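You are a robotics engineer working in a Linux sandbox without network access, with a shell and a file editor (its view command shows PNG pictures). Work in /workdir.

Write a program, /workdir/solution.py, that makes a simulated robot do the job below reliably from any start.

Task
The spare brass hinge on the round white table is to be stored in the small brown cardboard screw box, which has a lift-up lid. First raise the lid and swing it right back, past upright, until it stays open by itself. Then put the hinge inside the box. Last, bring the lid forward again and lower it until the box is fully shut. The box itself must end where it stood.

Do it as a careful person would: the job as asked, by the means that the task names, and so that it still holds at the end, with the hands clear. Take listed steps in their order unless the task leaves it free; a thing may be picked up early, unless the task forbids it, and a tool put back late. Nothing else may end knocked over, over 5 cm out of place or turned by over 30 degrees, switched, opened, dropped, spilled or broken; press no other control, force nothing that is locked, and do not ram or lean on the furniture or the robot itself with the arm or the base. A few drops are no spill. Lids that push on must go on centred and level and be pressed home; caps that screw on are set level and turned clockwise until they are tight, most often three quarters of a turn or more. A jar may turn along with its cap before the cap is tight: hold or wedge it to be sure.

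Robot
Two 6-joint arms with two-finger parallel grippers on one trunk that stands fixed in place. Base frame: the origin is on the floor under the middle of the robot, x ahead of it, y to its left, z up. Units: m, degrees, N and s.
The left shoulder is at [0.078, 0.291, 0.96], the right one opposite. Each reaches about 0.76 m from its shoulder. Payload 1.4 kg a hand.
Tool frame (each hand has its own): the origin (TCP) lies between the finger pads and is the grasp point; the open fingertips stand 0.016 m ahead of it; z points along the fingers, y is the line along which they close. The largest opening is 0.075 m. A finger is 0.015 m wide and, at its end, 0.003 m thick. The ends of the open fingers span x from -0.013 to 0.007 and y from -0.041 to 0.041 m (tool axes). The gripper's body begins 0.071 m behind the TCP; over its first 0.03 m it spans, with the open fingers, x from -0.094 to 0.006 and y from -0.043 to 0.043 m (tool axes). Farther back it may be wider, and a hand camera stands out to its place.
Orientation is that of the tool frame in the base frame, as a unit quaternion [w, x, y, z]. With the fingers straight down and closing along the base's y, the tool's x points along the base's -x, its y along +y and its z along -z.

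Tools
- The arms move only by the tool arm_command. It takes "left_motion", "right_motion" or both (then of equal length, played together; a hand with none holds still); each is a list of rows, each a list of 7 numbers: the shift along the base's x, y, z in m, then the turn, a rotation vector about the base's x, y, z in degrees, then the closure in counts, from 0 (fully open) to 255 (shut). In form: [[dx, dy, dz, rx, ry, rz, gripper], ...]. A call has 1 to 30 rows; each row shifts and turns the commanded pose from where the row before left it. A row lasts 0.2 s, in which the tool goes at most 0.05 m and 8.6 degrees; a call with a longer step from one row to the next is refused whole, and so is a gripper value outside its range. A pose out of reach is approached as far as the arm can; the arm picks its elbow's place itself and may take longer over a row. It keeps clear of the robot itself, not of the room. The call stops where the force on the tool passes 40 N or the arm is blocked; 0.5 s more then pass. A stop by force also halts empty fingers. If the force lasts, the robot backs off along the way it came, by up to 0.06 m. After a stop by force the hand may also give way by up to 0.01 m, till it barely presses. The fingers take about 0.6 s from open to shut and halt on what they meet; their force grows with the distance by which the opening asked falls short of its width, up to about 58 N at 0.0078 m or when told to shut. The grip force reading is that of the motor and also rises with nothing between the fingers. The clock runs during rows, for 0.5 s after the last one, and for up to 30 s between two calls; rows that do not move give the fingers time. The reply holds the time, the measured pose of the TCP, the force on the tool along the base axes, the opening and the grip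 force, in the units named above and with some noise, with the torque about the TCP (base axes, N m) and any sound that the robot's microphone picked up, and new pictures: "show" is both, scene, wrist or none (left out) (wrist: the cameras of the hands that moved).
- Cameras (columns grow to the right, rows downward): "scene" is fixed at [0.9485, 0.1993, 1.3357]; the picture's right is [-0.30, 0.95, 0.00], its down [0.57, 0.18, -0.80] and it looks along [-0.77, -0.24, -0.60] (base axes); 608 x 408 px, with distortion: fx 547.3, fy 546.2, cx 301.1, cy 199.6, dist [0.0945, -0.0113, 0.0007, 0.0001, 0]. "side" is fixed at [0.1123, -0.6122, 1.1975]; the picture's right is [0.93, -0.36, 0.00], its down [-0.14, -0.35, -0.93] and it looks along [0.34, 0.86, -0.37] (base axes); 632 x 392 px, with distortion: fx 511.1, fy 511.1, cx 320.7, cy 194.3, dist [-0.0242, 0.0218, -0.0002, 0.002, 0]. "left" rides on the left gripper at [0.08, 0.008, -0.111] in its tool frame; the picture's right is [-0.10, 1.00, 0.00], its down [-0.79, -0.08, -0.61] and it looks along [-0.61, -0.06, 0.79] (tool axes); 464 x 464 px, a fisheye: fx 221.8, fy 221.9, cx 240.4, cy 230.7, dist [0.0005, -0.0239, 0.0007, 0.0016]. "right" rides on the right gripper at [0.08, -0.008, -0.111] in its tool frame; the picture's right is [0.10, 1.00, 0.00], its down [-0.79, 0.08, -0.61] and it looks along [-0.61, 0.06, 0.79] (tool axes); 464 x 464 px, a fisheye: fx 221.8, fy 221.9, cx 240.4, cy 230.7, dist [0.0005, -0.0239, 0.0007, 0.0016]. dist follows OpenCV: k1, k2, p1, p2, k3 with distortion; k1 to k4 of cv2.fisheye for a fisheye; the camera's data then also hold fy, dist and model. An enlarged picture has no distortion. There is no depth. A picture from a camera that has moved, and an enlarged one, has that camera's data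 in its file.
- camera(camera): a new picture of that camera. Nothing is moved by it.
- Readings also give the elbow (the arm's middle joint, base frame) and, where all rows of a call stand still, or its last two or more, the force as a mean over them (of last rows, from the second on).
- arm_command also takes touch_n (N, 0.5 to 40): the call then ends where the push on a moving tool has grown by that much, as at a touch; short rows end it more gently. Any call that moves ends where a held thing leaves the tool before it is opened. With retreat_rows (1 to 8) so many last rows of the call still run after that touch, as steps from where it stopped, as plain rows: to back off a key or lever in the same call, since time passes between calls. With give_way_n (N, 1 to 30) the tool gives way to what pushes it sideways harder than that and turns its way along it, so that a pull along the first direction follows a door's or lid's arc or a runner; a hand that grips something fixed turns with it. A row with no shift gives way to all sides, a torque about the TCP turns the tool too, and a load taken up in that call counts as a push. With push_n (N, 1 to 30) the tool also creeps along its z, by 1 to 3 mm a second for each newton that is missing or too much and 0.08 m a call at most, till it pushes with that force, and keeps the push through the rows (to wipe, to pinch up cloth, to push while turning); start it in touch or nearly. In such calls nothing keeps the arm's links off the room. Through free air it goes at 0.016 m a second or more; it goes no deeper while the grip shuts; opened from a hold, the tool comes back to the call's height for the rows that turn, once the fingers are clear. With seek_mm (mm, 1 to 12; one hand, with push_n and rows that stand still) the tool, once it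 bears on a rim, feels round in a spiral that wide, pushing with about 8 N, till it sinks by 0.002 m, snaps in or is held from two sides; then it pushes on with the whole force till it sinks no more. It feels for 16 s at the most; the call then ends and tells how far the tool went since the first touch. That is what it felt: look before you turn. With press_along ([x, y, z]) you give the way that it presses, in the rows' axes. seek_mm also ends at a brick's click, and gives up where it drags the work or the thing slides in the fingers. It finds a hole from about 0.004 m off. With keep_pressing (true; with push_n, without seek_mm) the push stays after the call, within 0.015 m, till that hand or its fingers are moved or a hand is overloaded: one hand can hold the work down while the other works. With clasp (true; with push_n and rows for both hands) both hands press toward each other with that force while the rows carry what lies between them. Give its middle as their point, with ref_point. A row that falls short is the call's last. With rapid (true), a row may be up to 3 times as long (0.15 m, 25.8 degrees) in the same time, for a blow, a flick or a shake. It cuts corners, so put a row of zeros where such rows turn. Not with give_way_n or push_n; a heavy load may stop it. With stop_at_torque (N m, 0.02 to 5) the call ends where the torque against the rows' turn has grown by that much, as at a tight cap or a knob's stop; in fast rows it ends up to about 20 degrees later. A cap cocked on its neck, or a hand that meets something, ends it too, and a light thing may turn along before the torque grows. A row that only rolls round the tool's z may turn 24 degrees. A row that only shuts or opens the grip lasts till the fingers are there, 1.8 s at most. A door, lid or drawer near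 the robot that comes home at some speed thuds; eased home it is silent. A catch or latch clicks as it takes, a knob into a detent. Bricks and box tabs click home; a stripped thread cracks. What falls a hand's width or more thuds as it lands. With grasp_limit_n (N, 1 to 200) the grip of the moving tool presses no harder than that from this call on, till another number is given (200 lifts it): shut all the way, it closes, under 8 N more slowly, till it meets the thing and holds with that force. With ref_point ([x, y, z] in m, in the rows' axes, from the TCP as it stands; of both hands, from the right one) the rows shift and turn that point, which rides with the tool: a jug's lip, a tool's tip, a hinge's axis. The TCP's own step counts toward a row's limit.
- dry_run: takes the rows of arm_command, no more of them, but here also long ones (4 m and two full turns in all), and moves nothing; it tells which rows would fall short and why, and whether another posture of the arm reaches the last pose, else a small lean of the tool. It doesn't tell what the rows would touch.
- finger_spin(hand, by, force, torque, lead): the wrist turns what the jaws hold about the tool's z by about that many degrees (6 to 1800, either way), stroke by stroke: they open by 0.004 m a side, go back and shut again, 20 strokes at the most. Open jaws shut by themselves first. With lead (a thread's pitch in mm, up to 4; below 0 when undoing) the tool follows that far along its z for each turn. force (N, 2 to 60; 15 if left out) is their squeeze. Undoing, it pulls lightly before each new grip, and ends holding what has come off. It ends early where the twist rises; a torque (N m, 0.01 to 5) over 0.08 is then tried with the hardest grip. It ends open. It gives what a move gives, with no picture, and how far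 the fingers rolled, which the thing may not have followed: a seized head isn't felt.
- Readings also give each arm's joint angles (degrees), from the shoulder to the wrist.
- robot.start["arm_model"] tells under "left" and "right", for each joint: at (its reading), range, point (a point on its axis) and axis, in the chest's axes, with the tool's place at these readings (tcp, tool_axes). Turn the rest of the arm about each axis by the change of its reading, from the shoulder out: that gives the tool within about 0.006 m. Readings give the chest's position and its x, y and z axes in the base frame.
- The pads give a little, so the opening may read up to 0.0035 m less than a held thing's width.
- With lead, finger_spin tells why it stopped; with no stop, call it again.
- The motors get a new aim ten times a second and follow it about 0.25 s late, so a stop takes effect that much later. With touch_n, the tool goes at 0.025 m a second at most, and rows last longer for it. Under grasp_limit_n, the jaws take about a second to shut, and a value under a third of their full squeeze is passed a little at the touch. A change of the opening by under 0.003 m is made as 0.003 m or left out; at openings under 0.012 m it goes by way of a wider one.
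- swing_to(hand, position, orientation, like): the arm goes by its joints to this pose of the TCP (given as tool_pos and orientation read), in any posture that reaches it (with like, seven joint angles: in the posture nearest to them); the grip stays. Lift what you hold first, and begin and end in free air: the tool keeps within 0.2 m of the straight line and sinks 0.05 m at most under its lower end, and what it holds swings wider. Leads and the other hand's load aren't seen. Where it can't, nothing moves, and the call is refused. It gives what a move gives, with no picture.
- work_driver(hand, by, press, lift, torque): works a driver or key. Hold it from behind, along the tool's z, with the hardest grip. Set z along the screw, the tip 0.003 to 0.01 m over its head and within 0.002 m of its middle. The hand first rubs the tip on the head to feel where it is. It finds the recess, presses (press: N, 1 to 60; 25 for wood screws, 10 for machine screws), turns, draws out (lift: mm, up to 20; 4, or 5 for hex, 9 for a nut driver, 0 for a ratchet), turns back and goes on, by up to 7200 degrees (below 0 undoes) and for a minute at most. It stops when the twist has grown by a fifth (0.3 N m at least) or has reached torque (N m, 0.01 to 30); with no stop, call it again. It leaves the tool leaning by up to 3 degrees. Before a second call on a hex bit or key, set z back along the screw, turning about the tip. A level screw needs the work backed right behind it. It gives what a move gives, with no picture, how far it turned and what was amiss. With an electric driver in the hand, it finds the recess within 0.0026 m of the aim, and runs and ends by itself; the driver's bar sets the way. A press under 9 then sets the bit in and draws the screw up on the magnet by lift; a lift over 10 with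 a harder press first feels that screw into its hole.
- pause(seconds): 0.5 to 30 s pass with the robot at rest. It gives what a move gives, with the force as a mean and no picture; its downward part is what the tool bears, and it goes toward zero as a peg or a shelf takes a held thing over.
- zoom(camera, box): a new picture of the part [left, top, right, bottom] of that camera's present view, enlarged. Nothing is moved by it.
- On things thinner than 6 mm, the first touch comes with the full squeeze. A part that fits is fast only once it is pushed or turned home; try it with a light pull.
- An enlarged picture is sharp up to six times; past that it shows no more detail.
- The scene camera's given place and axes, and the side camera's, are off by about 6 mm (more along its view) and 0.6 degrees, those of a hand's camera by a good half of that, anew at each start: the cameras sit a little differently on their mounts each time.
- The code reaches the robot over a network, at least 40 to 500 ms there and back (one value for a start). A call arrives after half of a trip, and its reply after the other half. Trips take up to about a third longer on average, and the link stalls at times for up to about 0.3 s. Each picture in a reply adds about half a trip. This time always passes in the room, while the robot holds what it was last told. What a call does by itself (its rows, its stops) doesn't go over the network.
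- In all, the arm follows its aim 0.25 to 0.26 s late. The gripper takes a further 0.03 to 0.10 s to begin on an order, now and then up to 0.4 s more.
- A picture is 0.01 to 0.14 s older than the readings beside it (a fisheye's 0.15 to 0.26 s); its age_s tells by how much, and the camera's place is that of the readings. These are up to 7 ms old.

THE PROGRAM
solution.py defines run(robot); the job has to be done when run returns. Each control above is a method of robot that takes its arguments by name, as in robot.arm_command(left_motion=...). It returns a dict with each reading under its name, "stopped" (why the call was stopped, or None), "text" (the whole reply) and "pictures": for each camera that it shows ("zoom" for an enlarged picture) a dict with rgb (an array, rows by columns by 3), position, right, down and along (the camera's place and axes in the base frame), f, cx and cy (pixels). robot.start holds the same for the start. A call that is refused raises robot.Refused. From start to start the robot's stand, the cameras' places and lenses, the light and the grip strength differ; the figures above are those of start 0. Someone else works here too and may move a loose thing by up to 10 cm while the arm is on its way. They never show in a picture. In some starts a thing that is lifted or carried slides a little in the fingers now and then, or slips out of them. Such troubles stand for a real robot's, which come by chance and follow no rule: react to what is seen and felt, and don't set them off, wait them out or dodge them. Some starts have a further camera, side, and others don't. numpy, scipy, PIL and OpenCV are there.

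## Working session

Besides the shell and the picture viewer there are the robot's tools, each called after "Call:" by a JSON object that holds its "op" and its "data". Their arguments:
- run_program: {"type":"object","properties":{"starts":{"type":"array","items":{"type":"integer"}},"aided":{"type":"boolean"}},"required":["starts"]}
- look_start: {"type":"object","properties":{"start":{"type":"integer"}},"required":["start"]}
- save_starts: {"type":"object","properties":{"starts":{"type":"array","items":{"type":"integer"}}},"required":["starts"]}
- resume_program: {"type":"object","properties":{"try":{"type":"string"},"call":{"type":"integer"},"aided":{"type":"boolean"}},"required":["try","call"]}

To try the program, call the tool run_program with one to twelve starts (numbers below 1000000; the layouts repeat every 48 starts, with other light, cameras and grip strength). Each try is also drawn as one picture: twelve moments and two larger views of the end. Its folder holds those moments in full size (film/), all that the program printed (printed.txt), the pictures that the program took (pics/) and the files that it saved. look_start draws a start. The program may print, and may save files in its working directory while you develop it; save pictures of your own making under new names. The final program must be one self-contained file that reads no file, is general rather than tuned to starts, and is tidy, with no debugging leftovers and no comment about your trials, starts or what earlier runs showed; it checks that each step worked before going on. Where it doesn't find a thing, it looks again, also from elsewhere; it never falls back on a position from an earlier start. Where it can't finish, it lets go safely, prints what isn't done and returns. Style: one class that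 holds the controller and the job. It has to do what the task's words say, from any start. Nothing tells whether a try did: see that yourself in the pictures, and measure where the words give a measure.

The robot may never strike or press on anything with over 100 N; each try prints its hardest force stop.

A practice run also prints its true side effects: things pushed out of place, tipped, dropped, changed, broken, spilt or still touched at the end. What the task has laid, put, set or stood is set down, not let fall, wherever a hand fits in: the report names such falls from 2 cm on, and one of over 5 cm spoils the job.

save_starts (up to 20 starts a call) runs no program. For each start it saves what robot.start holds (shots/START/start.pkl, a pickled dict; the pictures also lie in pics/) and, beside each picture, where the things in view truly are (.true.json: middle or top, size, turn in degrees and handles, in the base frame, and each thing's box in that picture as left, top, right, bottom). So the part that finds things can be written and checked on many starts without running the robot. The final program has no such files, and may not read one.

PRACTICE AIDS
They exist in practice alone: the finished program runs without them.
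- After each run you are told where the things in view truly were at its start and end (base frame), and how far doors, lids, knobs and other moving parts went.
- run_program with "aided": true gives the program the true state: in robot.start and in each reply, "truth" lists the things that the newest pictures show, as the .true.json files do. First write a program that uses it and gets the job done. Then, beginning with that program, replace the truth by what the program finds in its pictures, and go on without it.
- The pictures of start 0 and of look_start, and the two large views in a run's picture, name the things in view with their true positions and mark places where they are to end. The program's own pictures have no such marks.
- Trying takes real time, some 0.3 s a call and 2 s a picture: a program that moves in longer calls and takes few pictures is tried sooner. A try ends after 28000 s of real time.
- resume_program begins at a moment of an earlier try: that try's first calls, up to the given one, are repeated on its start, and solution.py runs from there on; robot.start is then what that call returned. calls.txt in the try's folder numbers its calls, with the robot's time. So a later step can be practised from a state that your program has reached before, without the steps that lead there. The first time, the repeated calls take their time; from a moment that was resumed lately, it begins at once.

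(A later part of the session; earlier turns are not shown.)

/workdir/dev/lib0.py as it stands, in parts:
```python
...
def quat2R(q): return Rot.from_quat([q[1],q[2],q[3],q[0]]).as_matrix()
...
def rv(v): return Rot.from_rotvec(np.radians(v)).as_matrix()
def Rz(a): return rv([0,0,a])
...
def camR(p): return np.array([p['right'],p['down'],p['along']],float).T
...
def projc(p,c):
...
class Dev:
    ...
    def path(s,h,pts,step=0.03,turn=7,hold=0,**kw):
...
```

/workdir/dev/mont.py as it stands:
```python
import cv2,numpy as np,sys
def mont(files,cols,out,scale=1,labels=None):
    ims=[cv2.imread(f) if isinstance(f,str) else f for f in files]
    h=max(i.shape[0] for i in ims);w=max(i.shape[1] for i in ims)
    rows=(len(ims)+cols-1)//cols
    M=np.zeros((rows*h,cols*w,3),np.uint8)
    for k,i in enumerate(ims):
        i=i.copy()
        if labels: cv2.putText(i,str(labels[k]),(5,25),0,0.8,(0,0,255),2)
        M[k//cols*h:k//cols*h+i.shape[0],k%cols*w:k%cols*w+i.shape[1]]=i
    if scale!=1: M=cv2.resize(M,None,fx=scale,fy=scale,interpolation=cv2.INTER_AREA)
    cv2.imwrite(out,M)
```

```bash
cd /workdir; ls runs/005_start2; python3 -c "
import sys,pickle,cv2; sys.path.insert(0,'dev')
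from mont import mont
L=pickle.load(open('runs/005_start2/log.pkl','rb'))
mont([l['pic']['rgb'][...,::-1] for l in L[2:17]]+[L[-3]['pic']['rgb'][...,::-1]],4,'pics/m0.png',1)
print([(l['box'],l['pic']['f']) for l in L])
"; grep -n -i "short\|reach" runs/005_start0/printed.txt | head
```

```text
calls.txt
film
film.png
log.pkl
pics
printed.txt
solution.py
[([296, 204, 386, 298], 2388.1), ([290, 246, 425, 350], 1682.7), ([160, 73, 318, 221], 500.5), ([149, 89, 314, 237], 499.5), ([147, 105, 332, 266], 457.7), ([131, 58, 331, 232], 356.0), ([94, 89, 286, 262], 381.7), ([168, 92, 335, 249], 496.0), ([197, 84, 360, 254], 453.1), ([108, 53, 300, 228], 345.4), ([153, 84, 320, 228], 486.6), ([152, 85, 314, 245], 504.4), ([151, 89, 315, 237], 503.4), ([158, 69, 317, 218], 490.3), ([150, 190, 334, 260], 520.1), ([150, 191, 333, 260], 523.3), ([150, 191, 333, 260], 523.3), ([159, 75, 310, 215], 529.8), ([164, 86, 322, 227], 521.5), ([148, 110, 339, 276], 446.0), ([149, 60, 347, 232], 364.2), ([194, 94, 384, 265], 396.0), ([145, 94, 312, 252], 498.5), ([124, 87, 285, 256], 464.8), ([176, 54, 370, 230], 347.0), ([158, 81, 325, 225], 482.3), ([164, 82, 327, 243], 497.0), ([163, 89, 326, 235], 507.4), ([161, 80, 315, 223], 527.2), ([149, 192, 331, 261], 527.2), ([149, 193, 331, 262], 527.2), ([149, 192, 330, 262], 530.5)]
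```

View /workdir/pics/m0.png

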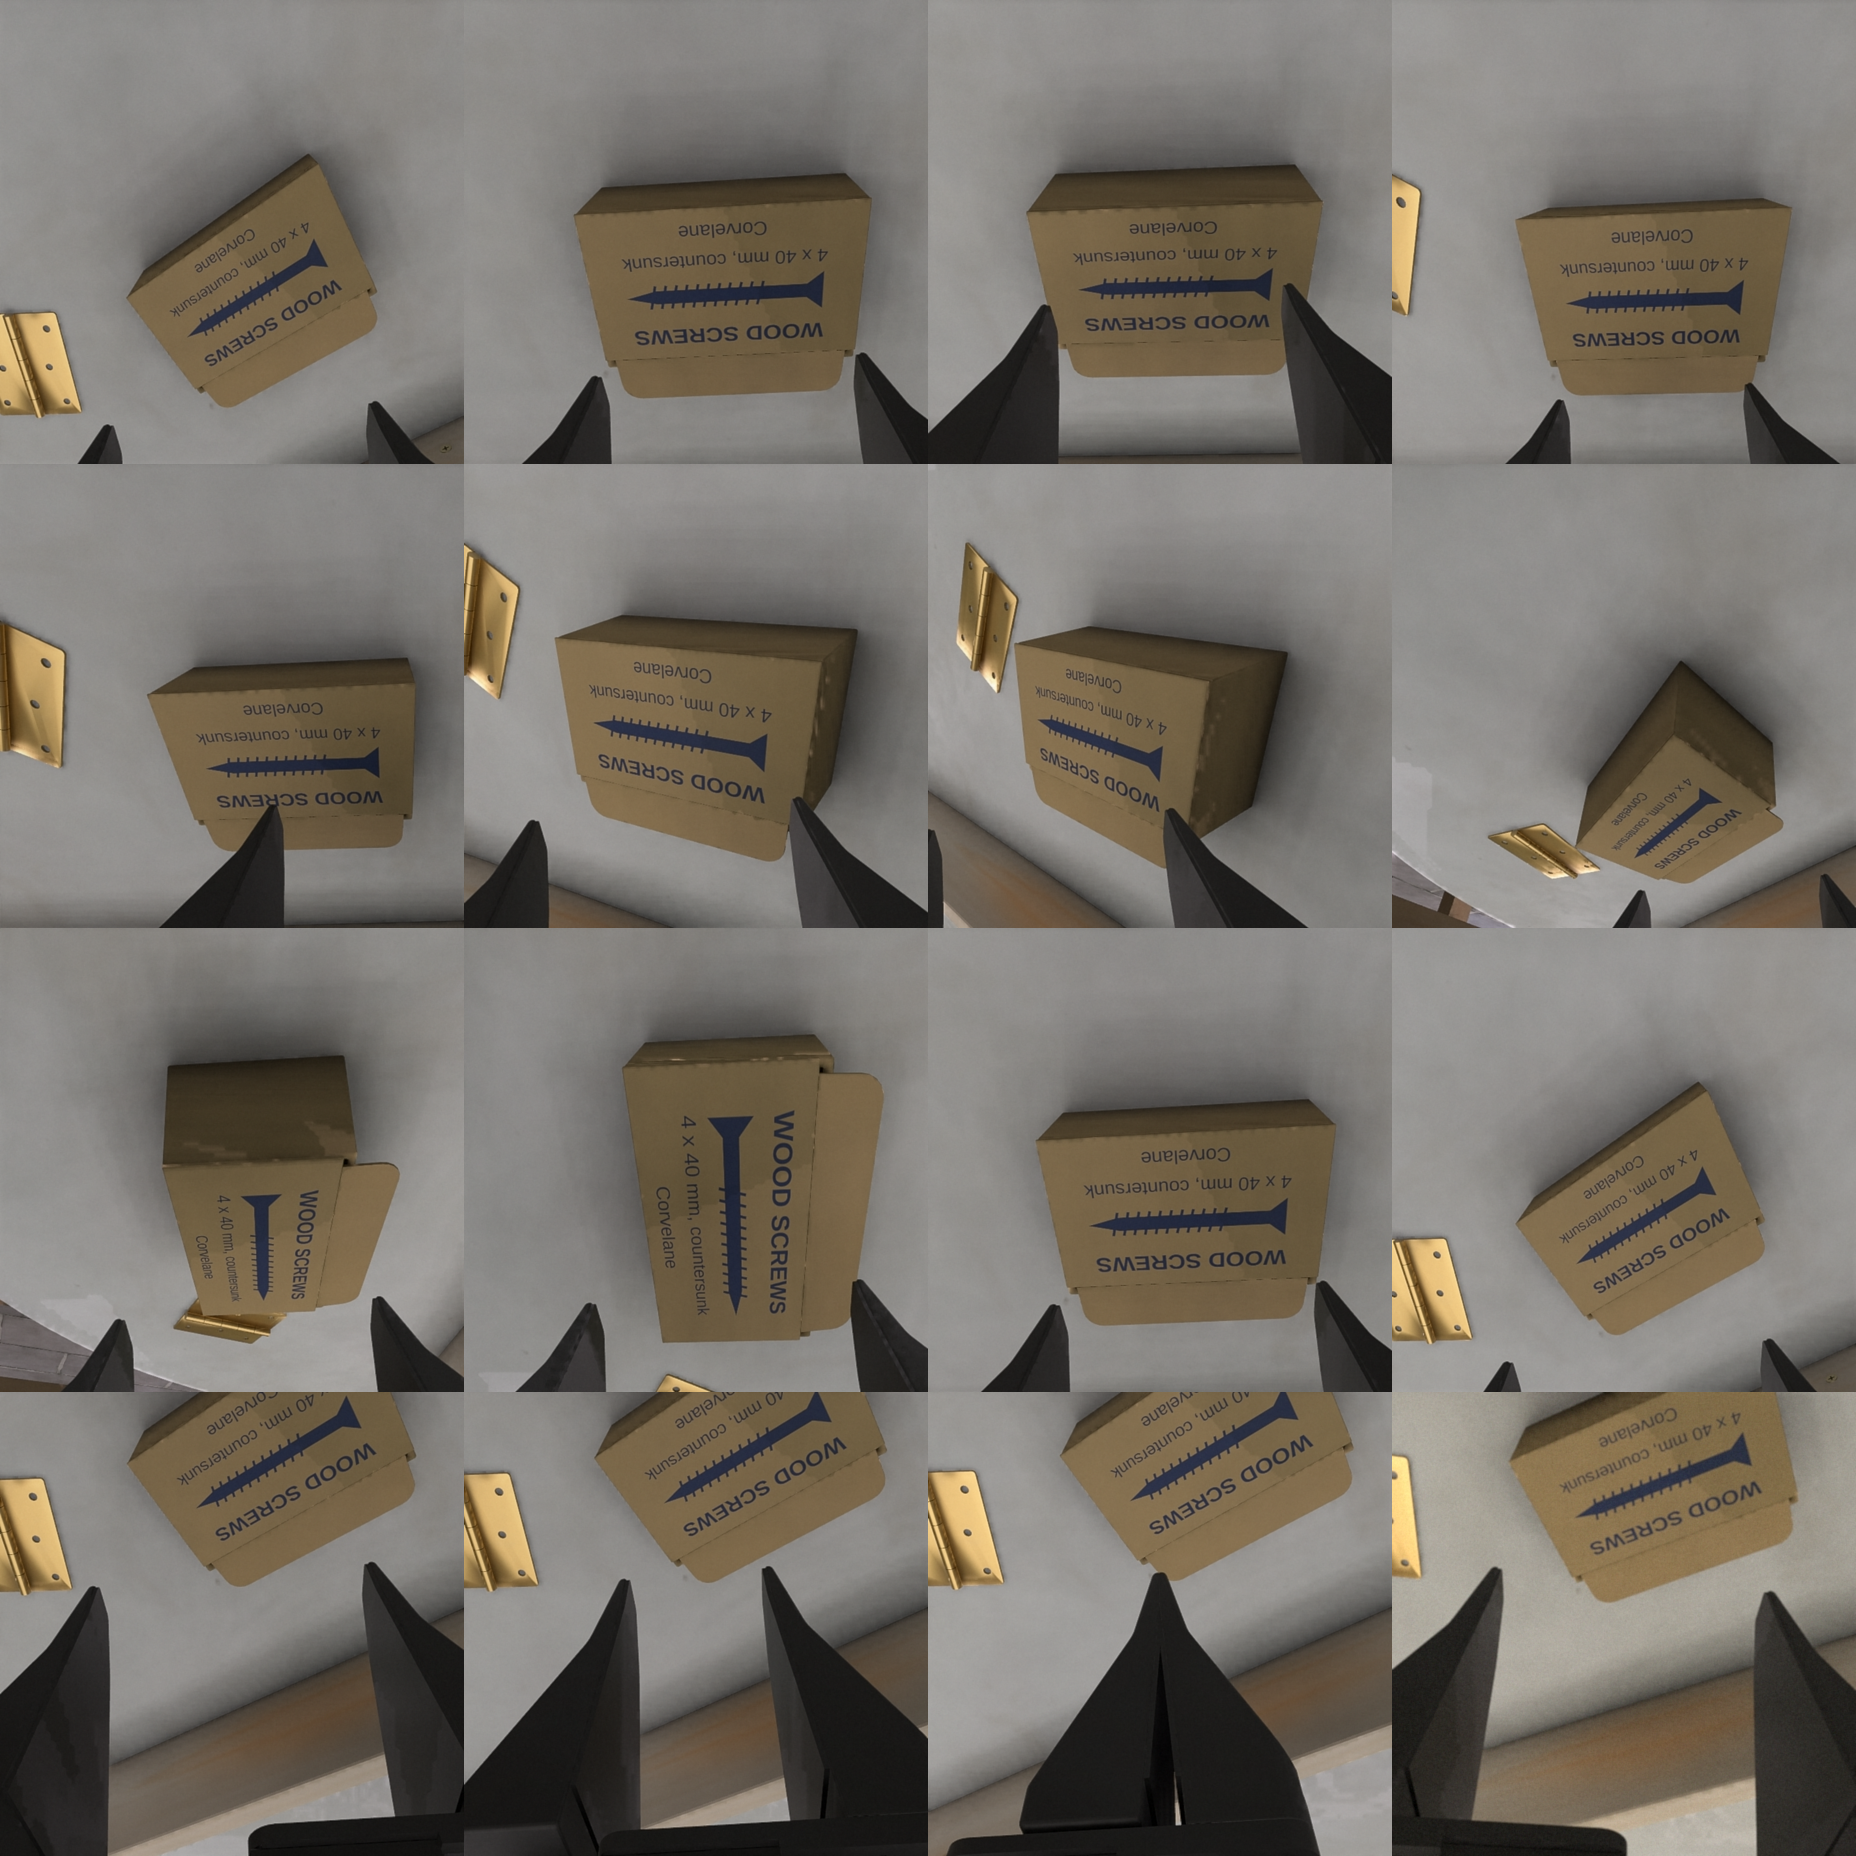

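```bash
cd /workdir; cat > dev/fit0.py <<'E'
from scipy.ndimage import map_coordinates, gaussian_filter1d
DIM=dict(hx=.035,hy=.058,hz=.05,t=.0012,L=.0645,ly=.058,fl=.024,fy=.0525,fr=.010,px=-.035,pz=.0506)
def slab(poly,z0,z1):
    lo=np.c_[poly,np.full(len(poly),z0)];hi=np.c_[poly,np.full(len(poly),z1)]
    return np.r_[lo,hi]
def rect(x0,x1,y): return np.array([[x0,-y],[x1,-y],[x1,y],[x0,y]])
def box_solids(lid=0,flap=4,D=DIM):
    body=slab(rect(-D['hx'],D['hx'],D['hy']),0,D['hz'])
    Rl=rv([0,-lid,0]); piv=np.array([D['px'],0,D['pz']]); t=D['t']/2
    l=slab(rect(0,D['L'],D['ly']),-t,t)@Rl.T+piv
    a=np.radians([0,30,60,90]); r=D['fr']
    arc=np.c_[D['fl']-r+r*np.cos(a),D['fy']-r+r*np.sin(a)]
    poly=np.r_[[[0,-D['fy']]],(arc*[1,-1])[::-1],arc,[[0,D['fy']]]]
    f=slab(poly,-t,t)@(Rl@rv([0,flap,0])).T+piv+Rl@[D['L'],0,0]
    return [body,l,f]
def outline(solids,proj,spacing=5):
    """points of the outer outline: (vertex i, vertex j, fraction)"""
    hulls=[];off=0
    for S in solids:
        uv=proj(S); idx=cv2.convexHull(uv.astype(np.float32),returnPoints=False).ravel()
        a=uv[idx];e=np.roll(a,-1,0)-a;ln=np.linalg.norm(e,axis=1)+1e-9
        n=np.c_[e[:,1],-e[:,0]]/ln[:,None]
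        if ((a-a.mean(0))*n).sum()<0: n=-n
        hulls.append((idx+off,a,e,ln,n));off+=len(S)
    out=[]
    for k,(idx,a,e,ln,n) in enumerate(hulls):
        for m in range(len(idx)):
            c=int(min(ln[m],1500)/spacing)
            if c<1: continue
            t=(np.arange(c)+.5)/c; q=a[m]+t[:,None]*e[m]+0.2*n[m]
            ok=np.ones(c,bool)
            for k2,(_,a2,_,_,n2) in enumerate(hulls):
                if k2!=k: ok&=((q@n2.T-(a2*n2).sum(1)).max(1)>0)
            for tt in t[ok]: out.append((idx[m],idx[(m+1)%len(idx)],tt,*n[m]))
    o=np.array(out); return o[:,0].astype(int),o[:,1].astype(int),o[:,2],o[:,3:]
def features(pic):
    im=cv2.GaussianBlur(pic['rgb'].astype(np.float32),(0,0),0.7)
    v=im.mean(2); s=(im[...,0]-im[...,2])/(v+8)
    sel=(v>np.percentile(v,50))&(v<250)
    s0=np.percentile(s[sel],30); sel&=abs(s-s0)<0.05
    white=np.median(im[sel],0)
    im=im/white
    v=im.mean(2); s=(im[...,0]-im[...,2])/(v+0.05)
    return im,s,v
def edges(F,uv,n,w):
    im,s,v=F; H,W=s.shape
    k=np.arange(-w-5,w+5.01,0.5); P=uv[:,None]+k[None,:,None]*n[:,None]
    co=[P[...,1],P[...,0]]
    S=map_coordinates(s,co,order=1,mode='nearest');V=map_coordinates(v,co,order=1,mode='nearest')
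    C=np.stack([map_coordinates(im[...,c],co,order=1,mode='nearest') for c in range(3)],-1)
    B=np.clip((S-0.15)/0.25,0,1)
    step=B[:,:-12]-B[:,12:]
    step=gaussian_filter1d(step,1.5,axis=1)*(1-0.3*(k[6:-6]/(w+2))**2)
    step[:,:4]=0;step[:,-4:]=0
    j=step.argmax(1)+6; r=np.arange(len(j)); j=np.clip(j,10,len(k)-11)
    ci=C[r,j-7];cout=C[r,j+7];d=ci-cout
    win=j[:,None]+np.arange(-7,8)
    a=((C[r[:,None],win]-cout[:,None])*d[:,None]).sum(2)/((d*d).sum(1)[:,None]+1e-9)
    pos=k[j-7]+np.trapezoid(np.clip(a,0,1),dx=0.5,axis=1)
    q=uv+pos[:,None]*n
    ok=(step.max(1)>0.5)&(V[r,j+9]>0.33)&(q>4).all(1)&(q[:,0]<W-5)&(q[:,1]<H-5)
    return q,ok
def fit_pose(pic,solids,R,t,ws=(40,25,12,6,3,3),F=None):
    """R,t: object in camera frame"""
    F=F or features(pic); V=np.concatenate(solids); c=V.mean(0)
    for w in ws:
        i,j,f,n=outline(solids,lambda S:projc(pic,S@R.T+t))
        P=V[i]*(1-f[:,None])+V[j]*f[:,None]
        q,ok=edges(F,projc(pic,P@R.T+t),n,w)
        P,q,n=P[ok],q[ok],n[ok]
        def pose(x):
            R2=rv(x[:3])@R; return R2,t+R@c-R2@c+x[3:]/1000
        def res(x):
            R2,t2=pose(x); return np.r_[((projc(pic,P@R2.T+t2)-q)*n).sum(1),x*[1,1,1,.2,.2,.2]*w*0.03]
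        o=least_squares(res,np.zeros(6),loss='cauchy',f_scale=max(0.5,w/4))
        R,t=pose(o.x)
    e=o.fun[:-6]
    return R,t,dict(e=e,q=q,n=n,ok=ok,ijf=(i[ok],j[ok],f[ok]),good=(abs(e)<1).sum()/len(ok))
def draw(pic,solids,R,t,info=None):
    im=pic['rgb'][...,::-1].copy(); V=np.concatenate(solids)
    i,j,f,n=outline(solids,lambda S:projc(pic,S@R.T+t),3)
    for u in projc(pic,(V[i]*(1-f[:,None])+V[j]*f[:,None])@R.T+t): cv2.circle(im,tuple(np.round(u).astype(int)),0,(0,255,0))
    if info:
        for u,e in zip(info['q'],info['e']):
            if abs(e)>1: cv2.circle(im,tuple(np.round(u).astype(int)),1,(0,0,255))
    return im
def coarse(pic,solids,R,t,F):
    m=((F[1]>0.3)&(F[2]>0.12)).astype(np.float32)*2-1; m[F[2]<0.25]=np.maximum(m[F[2]<0.25],0)
    T=np.zeros(m.shape,np.uint8)
    for S in solids: cv2.fillConvexPoly(T,cv2.convexHull(np.round(projc(pic,S@R.T+t)).astype(np.int32)),1)
    K=T.astype(np.float32)-(cv2.dilate(T,np.ones((31,31),np.uint8))-T)
    p=120; sc=cv2.matchTemplate(cv2.copyMakeBorder(m,p,p,p,p,cv2.BORDER_CONSTANT,value=0),K,cv2.TM_CCORR)
    dy,dx=np.array(np.unravel_index(sc.argmax(),sc.shape))-p
    c=R@np.concatenate(solids).mean(0)+t; c2=c+np.array([dx,dy,0])*c[2]/pic['f']
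    Q=Rot.align_vectors([c2/np.linalg.norm(c2)],[c/np.linalg.norm(c)])[0].as_matrix()
    return Q@R,Q@t
E
cat > dev/a1.py <<'E'
exec(open('dev/lib0.py').read());exec(open('dev/fit0.py').read())
import sys; sys.path.insert(0,'dev')
from mont import mont
np.set_printoptions(suppress=True,linewidth=200)
obs=[];ims=[]
for st,c,fr in((0,[.46,.07,.72],30),(1,[.375,-.205,.72],-15),(2,[.36,.02,.72],30)):
    L=pickle.load(open(f'runs/005_start{st}/log.pkl','rb'))
    for l in L:
        if l['tag']!='box':continue
        p=l['pic'];C=camR(p);R=C.T@Rz(fr);t=C.T@(np.array(c)-p['position'])
        S=box_solids();F=features(p)
        try:
            R,t=coarse(p,S,R,t,F)
            R,t,info=fit_pose(p,S,R,t,F=F)
        except Exception as e: print('fail',e);continue
        Ct=Rz(fr)@R.T; pt=c-Ct@t
        E=Ct@C.T
        h=l['cam']; msg=''
        if h in('left','right'):
            tp=np.array(l['read'][h+'_tool_pos']); tt=pt+E@(tp-p['position']); msg=np.round((tt-tp)*1000,1)
        print(st,h,'good %.2f rms %.2f'%(info['good'],np.median(abs(info['e']))),'cam',np.round((pt-p['position'])*1000,1),'rot',np.round(np.degrees(Rot.from_matrix(E).as_rotvec()),1),'tcp',msg)
        obs.append((l,R,t,info,st));ims.append(draw(p,S,R,t,info))
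pickle.dump(obs,open('dev/obs.pkl','wb'))
mont(ims[2:14],4,'pics/m0.png')
E
python3 dev/a1.py
```

```text
0 scene good 0.94 rms 0.31 cam [-14.5   2.6  -3.1] rot [-0.9 -0.   0.4] tcp 
0 side good 0.96 rms 0.26 cam [-10.1  -3.2   8.2] rot [-0.1 -0.4 -0.5] tcp 
0 left good 0.93 rms 0.15 cam [-4.4  5.7  0.2] rot [-2.  -1.4 -0.4] tcp [-1.9  1.5  2.5]
0 left good 0.89 rms 0.17 cam [-12.8  -5.8  -1. ] rot [-0.2 -2.5 -0.5] tcp [-7.8 -6.9  2.2]
0 left good 0.86 rms 0.12 cam [-13.4  -2.1  -2.8] rot [-0.7 -3.1 -0.4] tcp [-7.4 -3.8  0.9]
0 left good 0.92 rms 0.21 cam [-10.8  -3.3  -0.1] rot [-0.5 -2.2 -0.5] tcp [-6.3 -4.9  2.6]
0 left good 0.86 rms 0.24 cam [-11.3  -4.1  -0.6] rot [-0.4 -2.5 -0.5] tcp [-6.3 -5.5  2.5]
0 left good 0.90 rms 0.25 cam [-12.2  -2.9   1.8] rot [ 0.3 -2.7 -0.7] tcp [-8.2 -3.7  6.5]
0 left good 0.92 rms 0.25 cam [-12.6  -0.7   2.6] rot [ 0.5 -2.8 -0.8] tcp [-10.   -1.7   7.9]
0 left good 0.96 rms 0.25 cam [-7.6  1.   2.1] rot [-0.4 -1.8 -0.4] tcp [-6.2 -0.3  6.2]
0 left good 0.85 rms 0.20 cam [-4.3  1.8  3.6] rot [ 0.  -2.3 -0.5] tcp [-3.1  1.3  6. ]
0 left good 0.85 rms 0.21 cam [-7.9 -0.2 -1.1] rot [-0.1 -2.6 -0.2] tcp [-3.3 -0.6  0.7]
0 left good 0.89 rms 0.21 cam [-12.6  -5.2  -1.1] rot [-0.4 -2.4 -0.5] tcp [-7.7 -6.5  1.9]
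0 left good 0.93 rms 0.16 cam [-4.2  5.4 -1.2] rot [-1.8 -1.2 -0.3] tcp [-2.1  1.5  0.7]
0 right good 0.86 rms 0.20 cam [ -1.8 -11.8  -2.6] rot [-1.4 -0.1  0.8] tcp [ -1.9 -13.1  -2.7]
0 right good 0.78 rms 0.14 cam [  5.7 -12.5  -0.3] rot [-1.4  0.4  1. ] tcp [  4.1 -14.1  -1.9]
0 right good 0.58 rms 0.11 cam [ 9.3 -8.9  3.6] rot [-2.2  1.3  0.9] tcp [  6.1 -12.2   0.5]
0 right good 0.81 rms 0.17 cam [ 4.6 -9.9 -0.7] rot [-1.6  0.2  1.1] tcp [  3.3 -11.7  -2.2]
0 right good 0.63 rms 0.28 cam [ 4.8 -7.4  1.2] rot [-1.9  0.6  0.9] tcp [  2.9 -10.1  -1. ]
0 right good 0.81 rms 0.26 cam [ 6.8 -5.4  1.3] rot [-1.8  0.8  1.1] tcp [ 3.7 -7.6 -2.2]
0 right good 0.97 rms 0.35 cam [ 5.  -3.7  0.3] rot [-1.6  0.3  1. ] tcp [ 2.6 -5.  -3.1]
0 right good 0.97 rms 0.33 cam [ 9.1 -5.3  2.3] rot [-2.3  0.8  0.3] tcp [ 7.7 -7.5 -2.9]
0 right good 0.88 rms 0.15 cam [10.4  2.6  2.4] rot [-1.8  0.5  0.8] tcp [ 8.4 -0.1 -0.1]
0 right good 0.63 rms 0.24 cam [13.   3.6  3.3] rot [-2.6  0.7  0.7] tcp [10.8 -1.9  1.1]
0 right good 0.79 rms 0.13 cam [  5.3 -10.8  -0.5] rot [-1.4  0.5  1.4] tcp [  3.3 -12.   -2.2]
0 right good 0.84 rms 0.20 cam [ -2.4 -10.3  -2.9] rot [-1.4  0.1  1.1] tcp [ -2.8 -11.4  -3.2]
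1 scene good 0.84 rms 0.16 cam [-3.2 -1.5  5.3] rot [-0.3 -0.2  0.4] tcp 
1 side good 0.52 rms 0.10 cam [ 3.5 -2.9  6.3] rot [ 0.3 -0.   0.3] tcp 
1 left good 0.81 rms 0.27 cam [-10.4   2.9  -9.6] rot [-0.8 -2.9 -3.2] tcp [-5.6 -3.3 -5.1]
1 left good 0.78 rms 0.15 cam [-5.8  2.5 -9.2] rot [-0.6 -2.8 -3.2] tcp [-2.4 -3.  -4.9]
1 left good 0.58 rms 0.12 cam [-2.1  2.9 -5.7] rot [-0.4 -1.8 -3.2] tcp [-0.4 -2.2 -3. ]
1 left good 0.76 rms 0.20 cam [-6.3  1.5 -8.1] rot [-0.3 -2.8 -3.4] tcp [-3.1 -3.8 -4.1]
1 left good 0.62 rms 0.34 cam [-4.5  1.4 -5.5] rot [-0.1 -2.4 -3.5] tcp [-2.  -3.6 -2.2]
1 left good 0.82 rms 0.25 cam [-3.   2.7 -6.3] rot [-0.4 -3.7 -3.2] tcp [-1.8 -1.4 -1.6]
1 left good 0.97 rms 0.34 cam [-4.3  0.8 -6.8] rot [-0.3 -4.9 -2.4] tcp [-3.5 -1.9 -1.4]
1 left good 0.97 rms 0.29 cam [ 3.4 -2.4  2.2] rot [ 0.8 -3.6 -2.8] tcp [ 1.3 -4.2  4. ]
1 left good 0.91 rms 0.20 cam [  2.6 -10.5   5.4] rot [-0.4 -4.2 -3. ] tcp [ 0.5 -8.7  3.2]
1 left good 0.63 rms 0.24 cam [  1.9 -12.6  -0.9] rot [-0.1 -1.9 -3.1] tcp [  1.4 -11.2  -1.7]
1 left good 0.73 rms 0.18 cam [-6.   4.1 -9.7] rot [-1.  -2.5 -3.8] tcp [-3.5 -2.8 -5.8]
1 left good 0.78 rms 0.22 cam [-11.8   1.8 -10.5] rot [-0.8 -2.9 -3.5] tcp [-7.1 -4.7 -6.2]
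1 right good 0.92 rms 0.14 cam [ 1.4 -3.7  7.3] rot [ 1.2 -0.1  2.6] tcp [1.1 2.1 7.6]
1 right good 0.89 rms 0.22 cam [ 1.7 -1.4  8.3] rot [0.9 0.3 2.8] tcp [1.7 4.3 7.7]
1 right good 0.80 rms 0.16 cam [-8.2  0.1  4.4] rot [ 0.3 -2.2  2.5] tcp [-3.5  4.2  7.6]
1 right good 0.92 rms 0.21 cam [-4.1  0.8  6.3] rot [ 0.3 -1.   2.8] tcp [-1.6  5.2  7.7]
1 right good 0.89 rms 0.21 cam [-4.9  1.2  6.4] rot [ 0.2 -1.2  2.8] tcp [-2.1  5.6  8.1]
1 right good 0.90 rms 0.31 cam [-6.5 -1.6  5.1] rot [-0.3 -2.8  2.2] tcp [-3.6  1.6  9.5]
1 right good 0.92 rms 0.20 cam [-6.1 -2.7  4.2] rot [-0.7 -3.5  1.4] tcp [-3.8 -1.1  9.6]
1 right good 0.98 rms 0.19 cam [-5.6 -3.4  6.3] rot [-0.9 -1.4  2.5] tcp [-7.3  0.2  7.8]
1 right good 0.94 rms 0.25 cam [-0.7 -3.8  7.8] rot [-0.2 -1.6  2.6] tcp [-4.7 -2.9  8.1]
1 right good 0.87 rms 0.26 cam [-3.5 -1.5  6.3] rot [ 0.4 -1.1  2.6] tcp [-5.  -0.3  7.1]
1 right good 0.88 rms 0.27 cam [-0.2 -0.3  7.4] rot [ 0.8 -0.1  2.8] tcp [0.7 5.  7.4]
1 right good 0.92 rms 0.12 cam [ 1.2 -2.8  6.6] rot [ 1.  -0.2  2.5] tcp [1.2 2.6 7. ]
2 scene good 0.93 rms 0.36 cam [10.  20.8 16.8] rot [-1.   0.2  0.3] tcp 
2 side good 0.88 rms 0.32 cam [-3.4 -3.6  5. ] rot [ 0.2 -0.4 -0.2] tcp 
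2 left good 0.94 rms 0.16 cam [-0.7 -1.4  2.4] rot [-2.   0.8  2.9] tcp [-1.7 -1.1  1.6]
2 left good 0.88 rms 0.25 cam [ 5.3 -1.1  4.7] rot [-1.8  1.3  3. ] tcp [ 0.9 -0.9  2. ]
2 left good 0.79 rms 0.17 cam [-1.2 -4.6  1.8] rot [-0.7 -0.6  3.3] tcp [-2.  -1.6  2.1]
2 left good 0.91 rms 0.23 cam [ 2.4 -3.7  3.6] rot [-1.1  0.4  3.2] tcp [-0.1 -1.7  2.5]
2 left good 0.87 rms 0.21 cam [ 1.8 -3.1  3.8] rot [-1.   0.1  3.2] tcp [-0.3 -0.9  3.1]
2 left good 0.91 rms 0.29 cam [-2.5 -2.9  8.5] rot [-1.1  0.9  2. ] tcp [-3.5 -1.3  7.2]
2 left good 0.90 rms 0.21 cam [-3.8  0.7 12. ] rot [-1.2  1.5  1. ] tcp [-4.8  1.3  9.9]
2 left good 0.98 rms 0.23 cam [-6.1 -3.5  2.8] rot [-2.1  0.8  2.1] tcp [-5.5 -1.3  2.5]
2 left good 0.82 rms 0.21 cam [-9.8  0.5  1.8] rot [-1.7  1.4  2. ] tcp [-7.2  0.9  3.8]
2 left good 0.82 rms 0.27 cam [-10.5   0.4  -1.9] rot [-1.1 -0.3  3.3] tcp [-5.7  0.5 -0.3]
2 left good 0.87 rms 0.25 cam [ 5.8 -1.3  4.6] rot [-1.7  1.4  3. ] tcp [ 1.2 -0.9  1.8]
2 left good 0.95 rms 0.16 cam [ 0.3 -2.5  2.2] rot [-1.5  0.5  3.3] tcp [-0.3 -0.8  1.6]
2 right good 0.92 rms 0.16 cam [ 2.2 -2.9  1.3] rot [0.8 0.8 1.9] tcp [0.3 1.2 0.4]
2 right good 0.88 rms 0.31 cam [-0.4 -6.  -1.4] rot [ 0.8 -0.5  1.7] tcp [-1.  -2.5 -0.1]
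2 right good 0.78 rms 0.14 cam [ -2.6 -10.1  -3.8] rot [ 1.6 -1.1  1.8] tcp [-2.2 -4.8 -1.1]
2 right good 0.90 rms 0.25 cam [-1.4 -5.6 -1.9] rot [ 0.7 -0.7  2. ] tcp [-2.  -1.8 -0.5]
2 right good 0.89 rms 0.19 cam [-1.6 -6.9 -1.4] rot [ 1.1 -0.7  2.1] tcp [-2.1 -2.5  0.3]
2 right good 0.91 rms 0.27 cam [-2.  -7.8 -4.5] rot [ 1.6 -2.2  1.7] tcp [-1.2 -4.  -0.3]
2 right good 0.91 rms 0.24 cam [-1.5 -6.7 -5.7] rot [ 1.8 -3.3  0.9] tcp [ 0.3 -4.3 -0.4]
2 right good 0.97 rms 0.16 cam [ 5.5 -5.5 -0.1] rot [ 0.4 -2.   2.1] tcp [ 2.8 -4.3  1.5]
2 right good 0.94 rms 0.32 cam [7.4 2.2 1.4] rot [ 1.4 -1.9  1.6] tcp [6.4 1.6 1.6]
2 right good 0.87 rms 0.33 cam [ 5.9  0.9 -2. ] rot [ 1.2 -0.6  2. ] tcp [ 4.6  1.5 -1.1]
2 right good 0.85 rms 0.27 cam [-2.9 -5.  -2. ] rot [ 0.6 -0.8  2. ] tcp [-3.1 -1.4 -0.5]
2 right good 0.92 rms 0.16 cam [ 0.4 -2.6  0.9] rot [0.8 0.7 2.1] tcp [-1.5  1.9  0. ]
```

```bash
cd /workdir; cat > dev/a2.py <<'E'
exec(open('dev/lib0.py').read());exec(open('dev/fit0.py').read())
np.set_printoptions(suppress=True,linewidth=200)
from scipy.sparse import lil_matrix
obs=pickle.load(open('dev/obs.pkl','rb'))
keys=['hx','hz','t','L','ly','fl','fy','fr','px','pz']
D=dict(DIM);flap=4;bias=0
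for it in range(3):
    O=[]
    for l,R,t,info,st in obs:
        R,t,info=fit_pose(l['pic'],box_solids(0,flap,D),R,t,ws=(4,3)); O.append((l,R,t,info,st))
    obs=O
    def res(x):
        D2={k:v for k,v in D.items()}
        for k,v in zip(keys,x): D2[k]+=v/1000
        V=np.concatenate(box_solids(0,flap+x[len(keys)],D2)); out=[]
        for m,(l,R,t,info,st) in enumerate(obs):
            y=x[12+6*m:18+6*m]; i,j,f=info['ijf']; P=V[i]*(1-f[:,None])+V[j]*f[:,None]
            out.append(((projc(l['pic'],P@(rv(y[:3])@R).T+t+y[3:]/1000)-info['q'])*info['n']).sum(1)+x[11])
        return np.r_[np.concatenate(out),x[:12]*0.5]
    n=[len(o[3]['q']) for o in obs]; Sp=lil_matrix((sum(n)+12,12+6*len(obs)));Sp[:,:12]=1;a=0
    for m,k in enumerate(n): Sp[a:a+k,12+6*m:18+6*m]=1;a+=k
    o=least_squares(res,np.zeros(12+6*len(obs)),jac_sparsity=Sp,loss='soft_l1',f_scale=0.3,x_scale='jac',max_nfev=25)
    for k,v in zip(keys,o.x): D[k]+=v/1000
    flap+=o.x[len(keys)]
    print({k:round(float(v)*1000,2) for k,v in D.items()},flap,o.x[11],np.median(abs(o.fun)))
E
time python3 dev/a2.py
```

```text
{'hx': 34.78, 'hy': 58.0, 'hz': 49.47, 't': 1.06, 'L': 64.41, 'ly': 58.09, 'fl': 23.65, 'fy': 53.12, 'fr': 8.76, 'px': -34.91, 'pz': 51.52} 4.935684287011584 0.7004624427680862 0.08867828065565841
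{'hx': 34.78, 'hy': 58.0, 'hz': 49.5, 't': 1.11, 'L': 64.72, 'ly': 58.11, 'fl': 23.34, 'fy': 53.12, 'fr': 8.58, 'px': -34.93, 'pz': 51.51} 4.905645940627646 0.7121778906405533 0.08728716979128825
{'hx': 34.78, 'hy': 58.0, 'hz': 49.49, 't': 1.13, 'L': 64.75, 'ly': 58.11, 'fl': 23.3, 'fy': 53.12, 'fr': 8.57, 'px': -34.93, 'pz': 51.51} 4.905739249003404 0.7048711291623891 0.08670507996833243
real	0m10.927s
user	0m14.091s
sys	0m0.279s
```

```bash
cd /workdir; cat >> dev/lib0.py <<'E'
class Kin:
    J=[0,1,3,4,5,6]
    def __init__(s,start,h):
        m=start['arm_model'][h]; J=s.J
        s.at=np.array(m['at'])[J]; s.rng=np.array(m['range'])[J]
        C=np.array(start['chest axes']).T; o=np.array(start['chest position'])
        s.pt=np.array(m['point'])[J]@C.T+o; s.ax=np.array(m['axis'])[J]@C.T; s.ax/=np.linalg.norm(s.ax,axis=1)[:,None]
        s.tcp=C@m['tcp']+o; s.R0=Rot.from_matrix(C@np.array(m['tool_axes']).T).as_matrix()
    def fk(s,q,full=False):
        R=np.eye(3);t=np.zeros(3);A=[];P=[]
        for a,p,d in zip(s.ax,s.pt,np.asarray(q)-s.at):
            A.append(R@a);P.append(R@p+t)
            Q=rv(a*d); t=t+R@(p-Q@p); R=R@Q
        if full: return R@s.tcp+t,R@s.R0,np.array(A),np.array(P)
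        return R@s.tcp+t,R@s.R0
    def ik(s,p,R,q):
        q=np.array(q,float)
        for _ in range(40):
            p1,R1,A,P=s.fk(q,True)
            e=np.r_[p-p1,0.3*Rot.from_matrix(R@R1.T).as_rotvec()]
            if np.linalg.norm(e)<1e-4: break
            Jm=np.c_[np.cross(A,p1-P),0.3*A].T
            dq=np.degrees(np.linalg.solve(Jm.T@Jm+1e-4*np.eye(6),Jm.T@e)); q+=dq*min(1,20/abs(dq).max())
        return q,np.linalg.norm(e)
    def margin(s,q): return np.minimum(q-s.rng[:,0],s.rng[:,1]-q).min()
E
cat > dev/a3.py <<'E'
exec(open('dev/lib0.py').read());exec(open('dev/fit0.py').read())
np.set_printoptions(suppress=True,linewidth=200,precision=1)
obs=pickle.load(open('dev/obs.pkl','rb'))
for st,c,fr in((0,[.46,.07,.72],30),(1,[.375,-.205,.72],-15),(2,[.36,.02,.72],30)):
  start=pickle.load(open(f'shots/{st}/start.pkl','rb'))
  for h in('left','right'):
    K=Kin(start,h);D=[]
    for l,R,t,info,s_ in obs:
        if s_!=st or l['cam']!=h: continue
        p=l['pic'];Ct=Rz(fr)@R.T; pt=c-Ct@t
        q=np.array(l['read'][h+'_joint angles'])[K.J]; tp=np.array(l['read'][h+'_tool_pos']); tR=quat2R(l['read'][h+'_orientation'])
        p1,R1,A,P=K.fk(q,True)
        E=Ct@camR(p).T; tt=pt+E@(tp-p['position'])
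        D.append((q,tp,tR,A,P,tt-tp,np.degrees(Rot.from_matrix(E).as_rotvec()),p1-tp))
    print(st,h,'fk err',np.abs([d[-1] for d in D]).max(0)*1000)
    def pred(x,d):
        q,tp,tR,A,P,dp,dw,_=d
        com=tp-tR[:,2]*0.13
        tau=(A*np.cross(com-P,[0,0,-1])).sum(1)
        dq=x[:6]+x[12:18]*tau*np.array([1,1,1,3,3,3])
        return (np.cross(A,tp-P).T@np.radians(dq))*1000+tR@x[6:9],A.T@dq+tR@x[9:12]
    def res(x):
        o=[]
        for d in D:
            a,b=pred(x,d);o+=[a-d[5]*1000,(b-d[6])*3]
        return np.r_[np.concatenate(o),x[:6]/3,x[6:9]/3,x[9:12]/.3,x[12:]/3]
    o=least_squares(res,np.zeros(18));print(' x',o.x)
    r=o.fun[:6*len(D)].reshape(-1,6)/[1,1,1,3,3,3]; print(' rms',r.std(0),'max',abs(r).max(0))
    for d in D:
        q,tp,tR,A,P,dp,dw,_=d
        Jm=np.c_[np.cross(A,tp-P)*1000*np.pi/180,A*3].T
        print('   ',q,np.linalg.solve(Jm,np.r_[dp*1000-tR@o.x[6:9],(dw-tR@o.x[9:12])*3]))
E
python3 dev/a3.py
```

```text
0 left fk err [0.4 0.7 0.6]
 x [ 0.8 -5.5  3.  -2.6  0.6  0.2  5.   2.4 -0.2  0.3  0.2 -0.   0.   8.7 -1.2  1.7  0.8  3. ]
 rms [1.3 2.2 1.1 0.6 0.5 0.1] max [2.8 4.3 1.8 1.4 0.9 0.3]
    [26.9 49.4 41.7 87.6 89.8 26.9] [-0.3 -2.3  3.3 -3.2 -0.8 -0.7]
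    [25.4 45.6 65.2 69.7 89.9 54.7] [ 1.3 -2.4  3.4 -3.2  1.2  0.8]
    [27.1 44.6 75.6 60.  89.9 56.8] [ 1.  -3.   4.7 -4.6  1.1  0.6]
    [22.2 50.5 63.7 65.  90.  52.2] [ 0.8 -2.3  3.4 -3.2  0.7  0.3]
    [22.1 39.8 83.9 56.2 90.  52.1] [ 1.1 -2.2  2.7 -3.   0.9  0.6]
    [ 14.3  22.9 112.9  22.7  69.5  48.5] [ 1.  -2.7  2.1 -1.8  1.3 -0.1]
    [  5.9  20.8 131.6  -7.3  52.   48.2] [ 0.5 -3.4  2.2 -0.9  0.9 -0.9]
    [ 26.4  14.4 120.6  15.8  95.3  10.5] [ 1.1 -2.3  1.5 -1.1  1.1  0.3]
    [ 21.3  16.  116.3  23.1  71.8 -34.5] [ 1.2 -2.9  2.3 -2.1  1.2  0.4]
    [ 32.4  48.7  62.1  68.5  89.4 -27.9] [ 1.3 -3.   4.9 -4.5  1.4  1.1]
    [25.3 45.9 64.9 69.8 89.9 54.7] [ 1.2 -2.4  3.4 -3.3  1.1  0.7]
    [27.  50.2 41.3 88.1 90.1 27.7] [-0.3 -2.1  3.4 -3.2 -0.8 -0.6]
0 right fk err [0.3 0.5 0.6]
 x [-0.2  2.  -3.1  3.3  1.3 -1.2  1.7 -5.7  4.3 -0.2  0.2  0.  -0.  -1.7  0.8  2.7 -0.5 -2.8]
 rms [1.3 1.3 1.6 0.3 0.4 0.2] max [2.4 2.4 2.9 0.6 0.7 0.4]
    [32.2 47.3 44.1 86.8 89.7 32.1] [-0.2 -0.4  0.2  0.8  1.4 -1.1]
    [34.8 48.2 55.9 75.2 89.9  5.3] [-0.5  0.6 -1.4  1.9  1.1 -1.6]
    [35.  45.4 72.4 62.9 89.9  5.4] [-0.5  2.1 -4.4  4.5  1.3 -1.4]
    [34.7 59.  45.2 75.1 89.9  5. ] [-0.1  0.9 -2.   2.   1.3 -1.3]
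    [30.1 50.  63.8 66.8 89.9  0.4] [ 0.1  1.2 -2.7  2.8  1.5 -0.9]
    [ 20.2  52.8  57.9  74.2  60.7 -11.2] [-0.   2.5 -5.7  4.9  1.7 -1.1]
    [ 12.9  65.   45.6  85.9  43.2 -24.9] [-0.   2.3 -6.   4.6  1.8 -0.6]
    [ 22.4  27.   98.6  35.9  66.  -48.1] [-0.3  0.8 -2.3  3.3  1.5 -1.2]
    [ 21.6  39.5  76.1  69.1  60.1 -99.7] [-0.1  1.6 -3.9  3.7  1.3 -0.9]
    [ 41.2  38.7  77.2  63.8  89.6 -79. ] [-0.3  2.1 -4.5  4.4  1.3 -1. ]
    [35.1 48.1 56.9 74.6 89.7  4.5] [-0.2  0.7 -1.7  2.   1.1 -1.7]
    [32.7 47.6 45.3 86.8 89.7 32. ] [ 0.1  0.  -0.3  1.1  1.4 -1.1]
1 left fk err [0.5 0.3 0.4]
 x [ 1.8 -4.8  0.9 -2.4  1.9 -1.7  0.7  3.9  0.5  0.2  0.2 -0.  -0.  10.6  2.   2.4  0.7  1.9]
 rms [1.5 0.9 1.4 0.4 0.4 0.2] max [3.3 2.  2.5 1.2 0.7 0.4]
    [53.1 43.1 48.  88.1 90.3 52.9] [ 2.  -2.2  4.3 -4.5  2.1 -1.2]
    [53.9 43.6 60.1 74.9 90.2 39.4] [ 1.8 -1.1  2.4 -3.5  2.2 -1.4]
    [55.6 42.3 74.5 63.4 90.1 40.6] [ 1.3  0.1 -0.  -1.5  1.5 -1.9]
    [52.1 51.8 55.9 71.4 90.2 37.2] [ 1.9 -0.9  2.  -3.1  2.2 -1.6]
    [50.4 40.2 77.8 61.8 90.2 35.5] [ 1.9 -0.3  0.4 -1.8  2.  -1.6]
    [40.5 27.6 99.2 39.3 63.8 29. ] [ 1.6 -1.2  0.8 -1.8  1.9 -2.3]
    [ 31.3  26.8 112.2  22.1  42.9  24.8] [ 1.6 -2.2  1.5 -2.2  2.2 -2.1]
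    [ 49.9  12.9 115.7  22.1  84.2  -8.5] [ 2.2 -0.9  0.5 -1.2  2.7 -2.1]
    [ 45.6  18.6 105.9  39.   64.  -55.7] [ 2.3 -1.9  1.7 -2.6  2.4 -1.5]
    [ 61.6  43.8  65.4  70.2  89.1 -43.5] [ 1.7  0.4 -0.4 -1.3  1.6 -1.4]
    [54.5 45.3 60.1 74.7 90.  39. ] [ 1.8 -1.3  3.  -4.   1.7 -2. ]
    [53.5 44.3 48.  87.9 90.1 52.8] [ 2.3 -1.9  4.1 -4.5  2.1 -1.2]
1 right fk err [0.6 0.2 0.5]
 x [-0.  -2.1  1.7 -0.8 -0.4 -2.7  0.9  5.1 -7.3  0.  -0.  -0.1 -0.   3.8 -2.8  2.7 -2.1  0.3]
 rms [1.5 1.  0.4 0.3 0.7 0.2] max [2.5 1.9 1.  0.5 1.4 0.4]
    [14.4 22.  89.4 68.9 89.5 14.4] [-0.7  0.  -0.1 -0.3 -1.1 -3.2]
    [13.3 24.4 99.2 55.4 89.9 27.8] [-0.3  0.5 -0.7  0.3 -1.  -3.1]
    [ 14.4  24.7 109.   45.4  89.9  29.3] [ 0.4 -2.5  3.4 -3.   0.3 -2. ]
    [11.2 32.9 96.6 49.8 89.9 26.3] [ 0.3 -1.2  1.7 -1.5 -0.1 -2.4]
    [  7.7  25.9 108.8  45.7  90.   22.7] [ 0.4 -1.4  1.8 -1.5 -0.1 -2.3]
    [ -5.9  20.5 117.2  37.6  61.2  10.6] [ 0.2 -1.9  2.2 -2.1 -0.2 -2.2]
    [-17.4  27.1 119.   35.9  40.8  -3.5] [ 0.1 -2.   2.2 -2.3 -0.3 -1.9]
    [  2.8   0.1 138.1  14.7  76.4 -23.4] [-0.2 -1.2  0.9 -0.5 -0.4 -2.8]
    [ -1.1   8.6 126.5  36.7  61.2 -73.8] [-0.  -0.5  0.1  0.2 -0.2 -2.9]
    [ 22.6  23.4 106.3  49.8  89.5 -52.6] [ 0.1 -1.3  1.8 -1.7  0.1 -2.4]
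    [13.3 25.6 99.5 55.6 90.  27.8] [-0.1 -0.   0.1 -0.3 -0.7 -2.8]
    [14.4 23.8 88.8 68.5 89.9 15.1] [-0.6 -0.1  0.1 -0.5 -0.9 -3. ]
2 left fk err [0.5 0.5 0.6]
 x [-0.7 -3.5  1.9 -0.6 -1.4  2.3  0.5 -2.4  0.6 -0.2  0.1 -0.  -0.   5.6 -1.   3.2  0.5  2.4]
 rms [0.8 0.8 0.6 0.5 0.6 0.2] max [1.9 1.5 1.4 0.7 1.3 0.3]
    [39.3 40.1 61.5 78.6 89.8 39.3] [-1.  -1.9  2.8 -1.7 -2.1  1.9]
    [37.4 38.2 80.1 62.5 89.9 66.8] [-1.2 -0.9  1.3 -0.5 -2.2  1.8]
    [39.7 38.1 87.1 54.  89.9 69.4] [-0.  -2.2  3.1 -1.9 -0.1  3.3]
    [33.7 42.1 80.8 56.6 90.  63.8] [-0.6 -1.4  1.8 -0.9 -1.1  2.6]
    [34.9 33.6 96.6 50.1 90.  64.7] [-0.6 -1.6  1.8 -0.9 -0.9  2.6]
    [ 28.9  14.6 127.4  12.4  75.4  62.4] [-0.2 -2.   1.5  0.  -0.5  2.4]
    [ 21.5  13.  149.  -25.6  61.9  62.6] [-0.7 -2.6  1.3  1.3 -1.   1.7]
    [ 43.6  10.2 126.6  16.1 103.8  26.1] [-0.5 -1.8  1.3  0.  -1.2  2.4]
    [ 37.5   9.7 128.   14.1  79.4 -19.6] [-0.7 -1.7  1.   0.3 -1.5  2.2]
    [ 44.4  44.2  72.3  63.2  89.7 -15.8] [-0.4 -1.7  2.7 -2.  -0.7  2.9]
    [37.5 38.4 79.5 62.8 90.1 67.1] [-1.2 -0.7  1.  -0.4 -2.3  1.8]
    [38.8 39.9 61.8 78.1 90.1 39.3] [-1.  -1.6  2.2 -1.3 -1.6  2.2]
2 right fk err [0.6 0.5 0.6]
 x [-0.1 -2.1  1.6 -1.9 -0.8 -2.1  3.8 -1.7 -2.4  0.5  0.  -0.  -0.   3.8 -0.9  0.1 -1.3  2.1]
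 rms [1.3 1.2 0.9 0.3 0.5 0.2] max [2.7 2.6 2.3 0.7 1.  0.5]
    [43.  49.  45.6 84.6 89.5 42.7] [-0.5  1.8 -2.6  0.5 -1.5 -2.3]
    [45.2 52.3 52.6 74.5 89.7 15.6] [-0.1 -0.8  1.9 -2.2 -0.7 -1.9]
    [45.9 49.7 69.1 61.8 89.7 15.7] [-0.3 -2.2  4.5 -4.4 -0.8 -2.1]
    [44.5 64.1 39.9 75.8 89.7 14.6] [ 0.1 -1.4  3.3 -3.  -0.5 -1.9]
    [40.7 52.1 64.8 63.7 89.7 10.9] [-0.  -1.1  2.4 -2.6 -0.8 -2.2]
    [30.7 50.  68.9 61.3 60.7  1.2] [-0.1 -1.5  2.9 -3.2 -0.7 -2. ]
    [ 22.7  56.8  66.   65.4  41.1 -11. ] [-0.2 -1.7  2.9 -3.6 -0.7 -1.7]
    [ 35.1  26.5 104.6  25.6  70.8 -35.4] [-0.1 -0.4  0.5 -0.8 -0.6 -2.6]
    [ 33.3  36.8  85.3  56.   60.6 -86.1] [ 0.3 -0.3  0.2 -0.9 -0.2 -1.8]
    [ 52.1  44.8  71.1  63.7  89.5 -68. ] [ 0.1 -0.1  0.8 -1.6 -0.5 -1.9]
    [45.4 52.9 53.8 73.5 89.9 15.2] [ 0.3 -1.2  2.7 -2.7 -0.3 -1.7]
    [43.3 50.3 46.  84.8 89.9 42.6] [-0.2  1.3 -1.7  0.  -1.4 -2.3]
```

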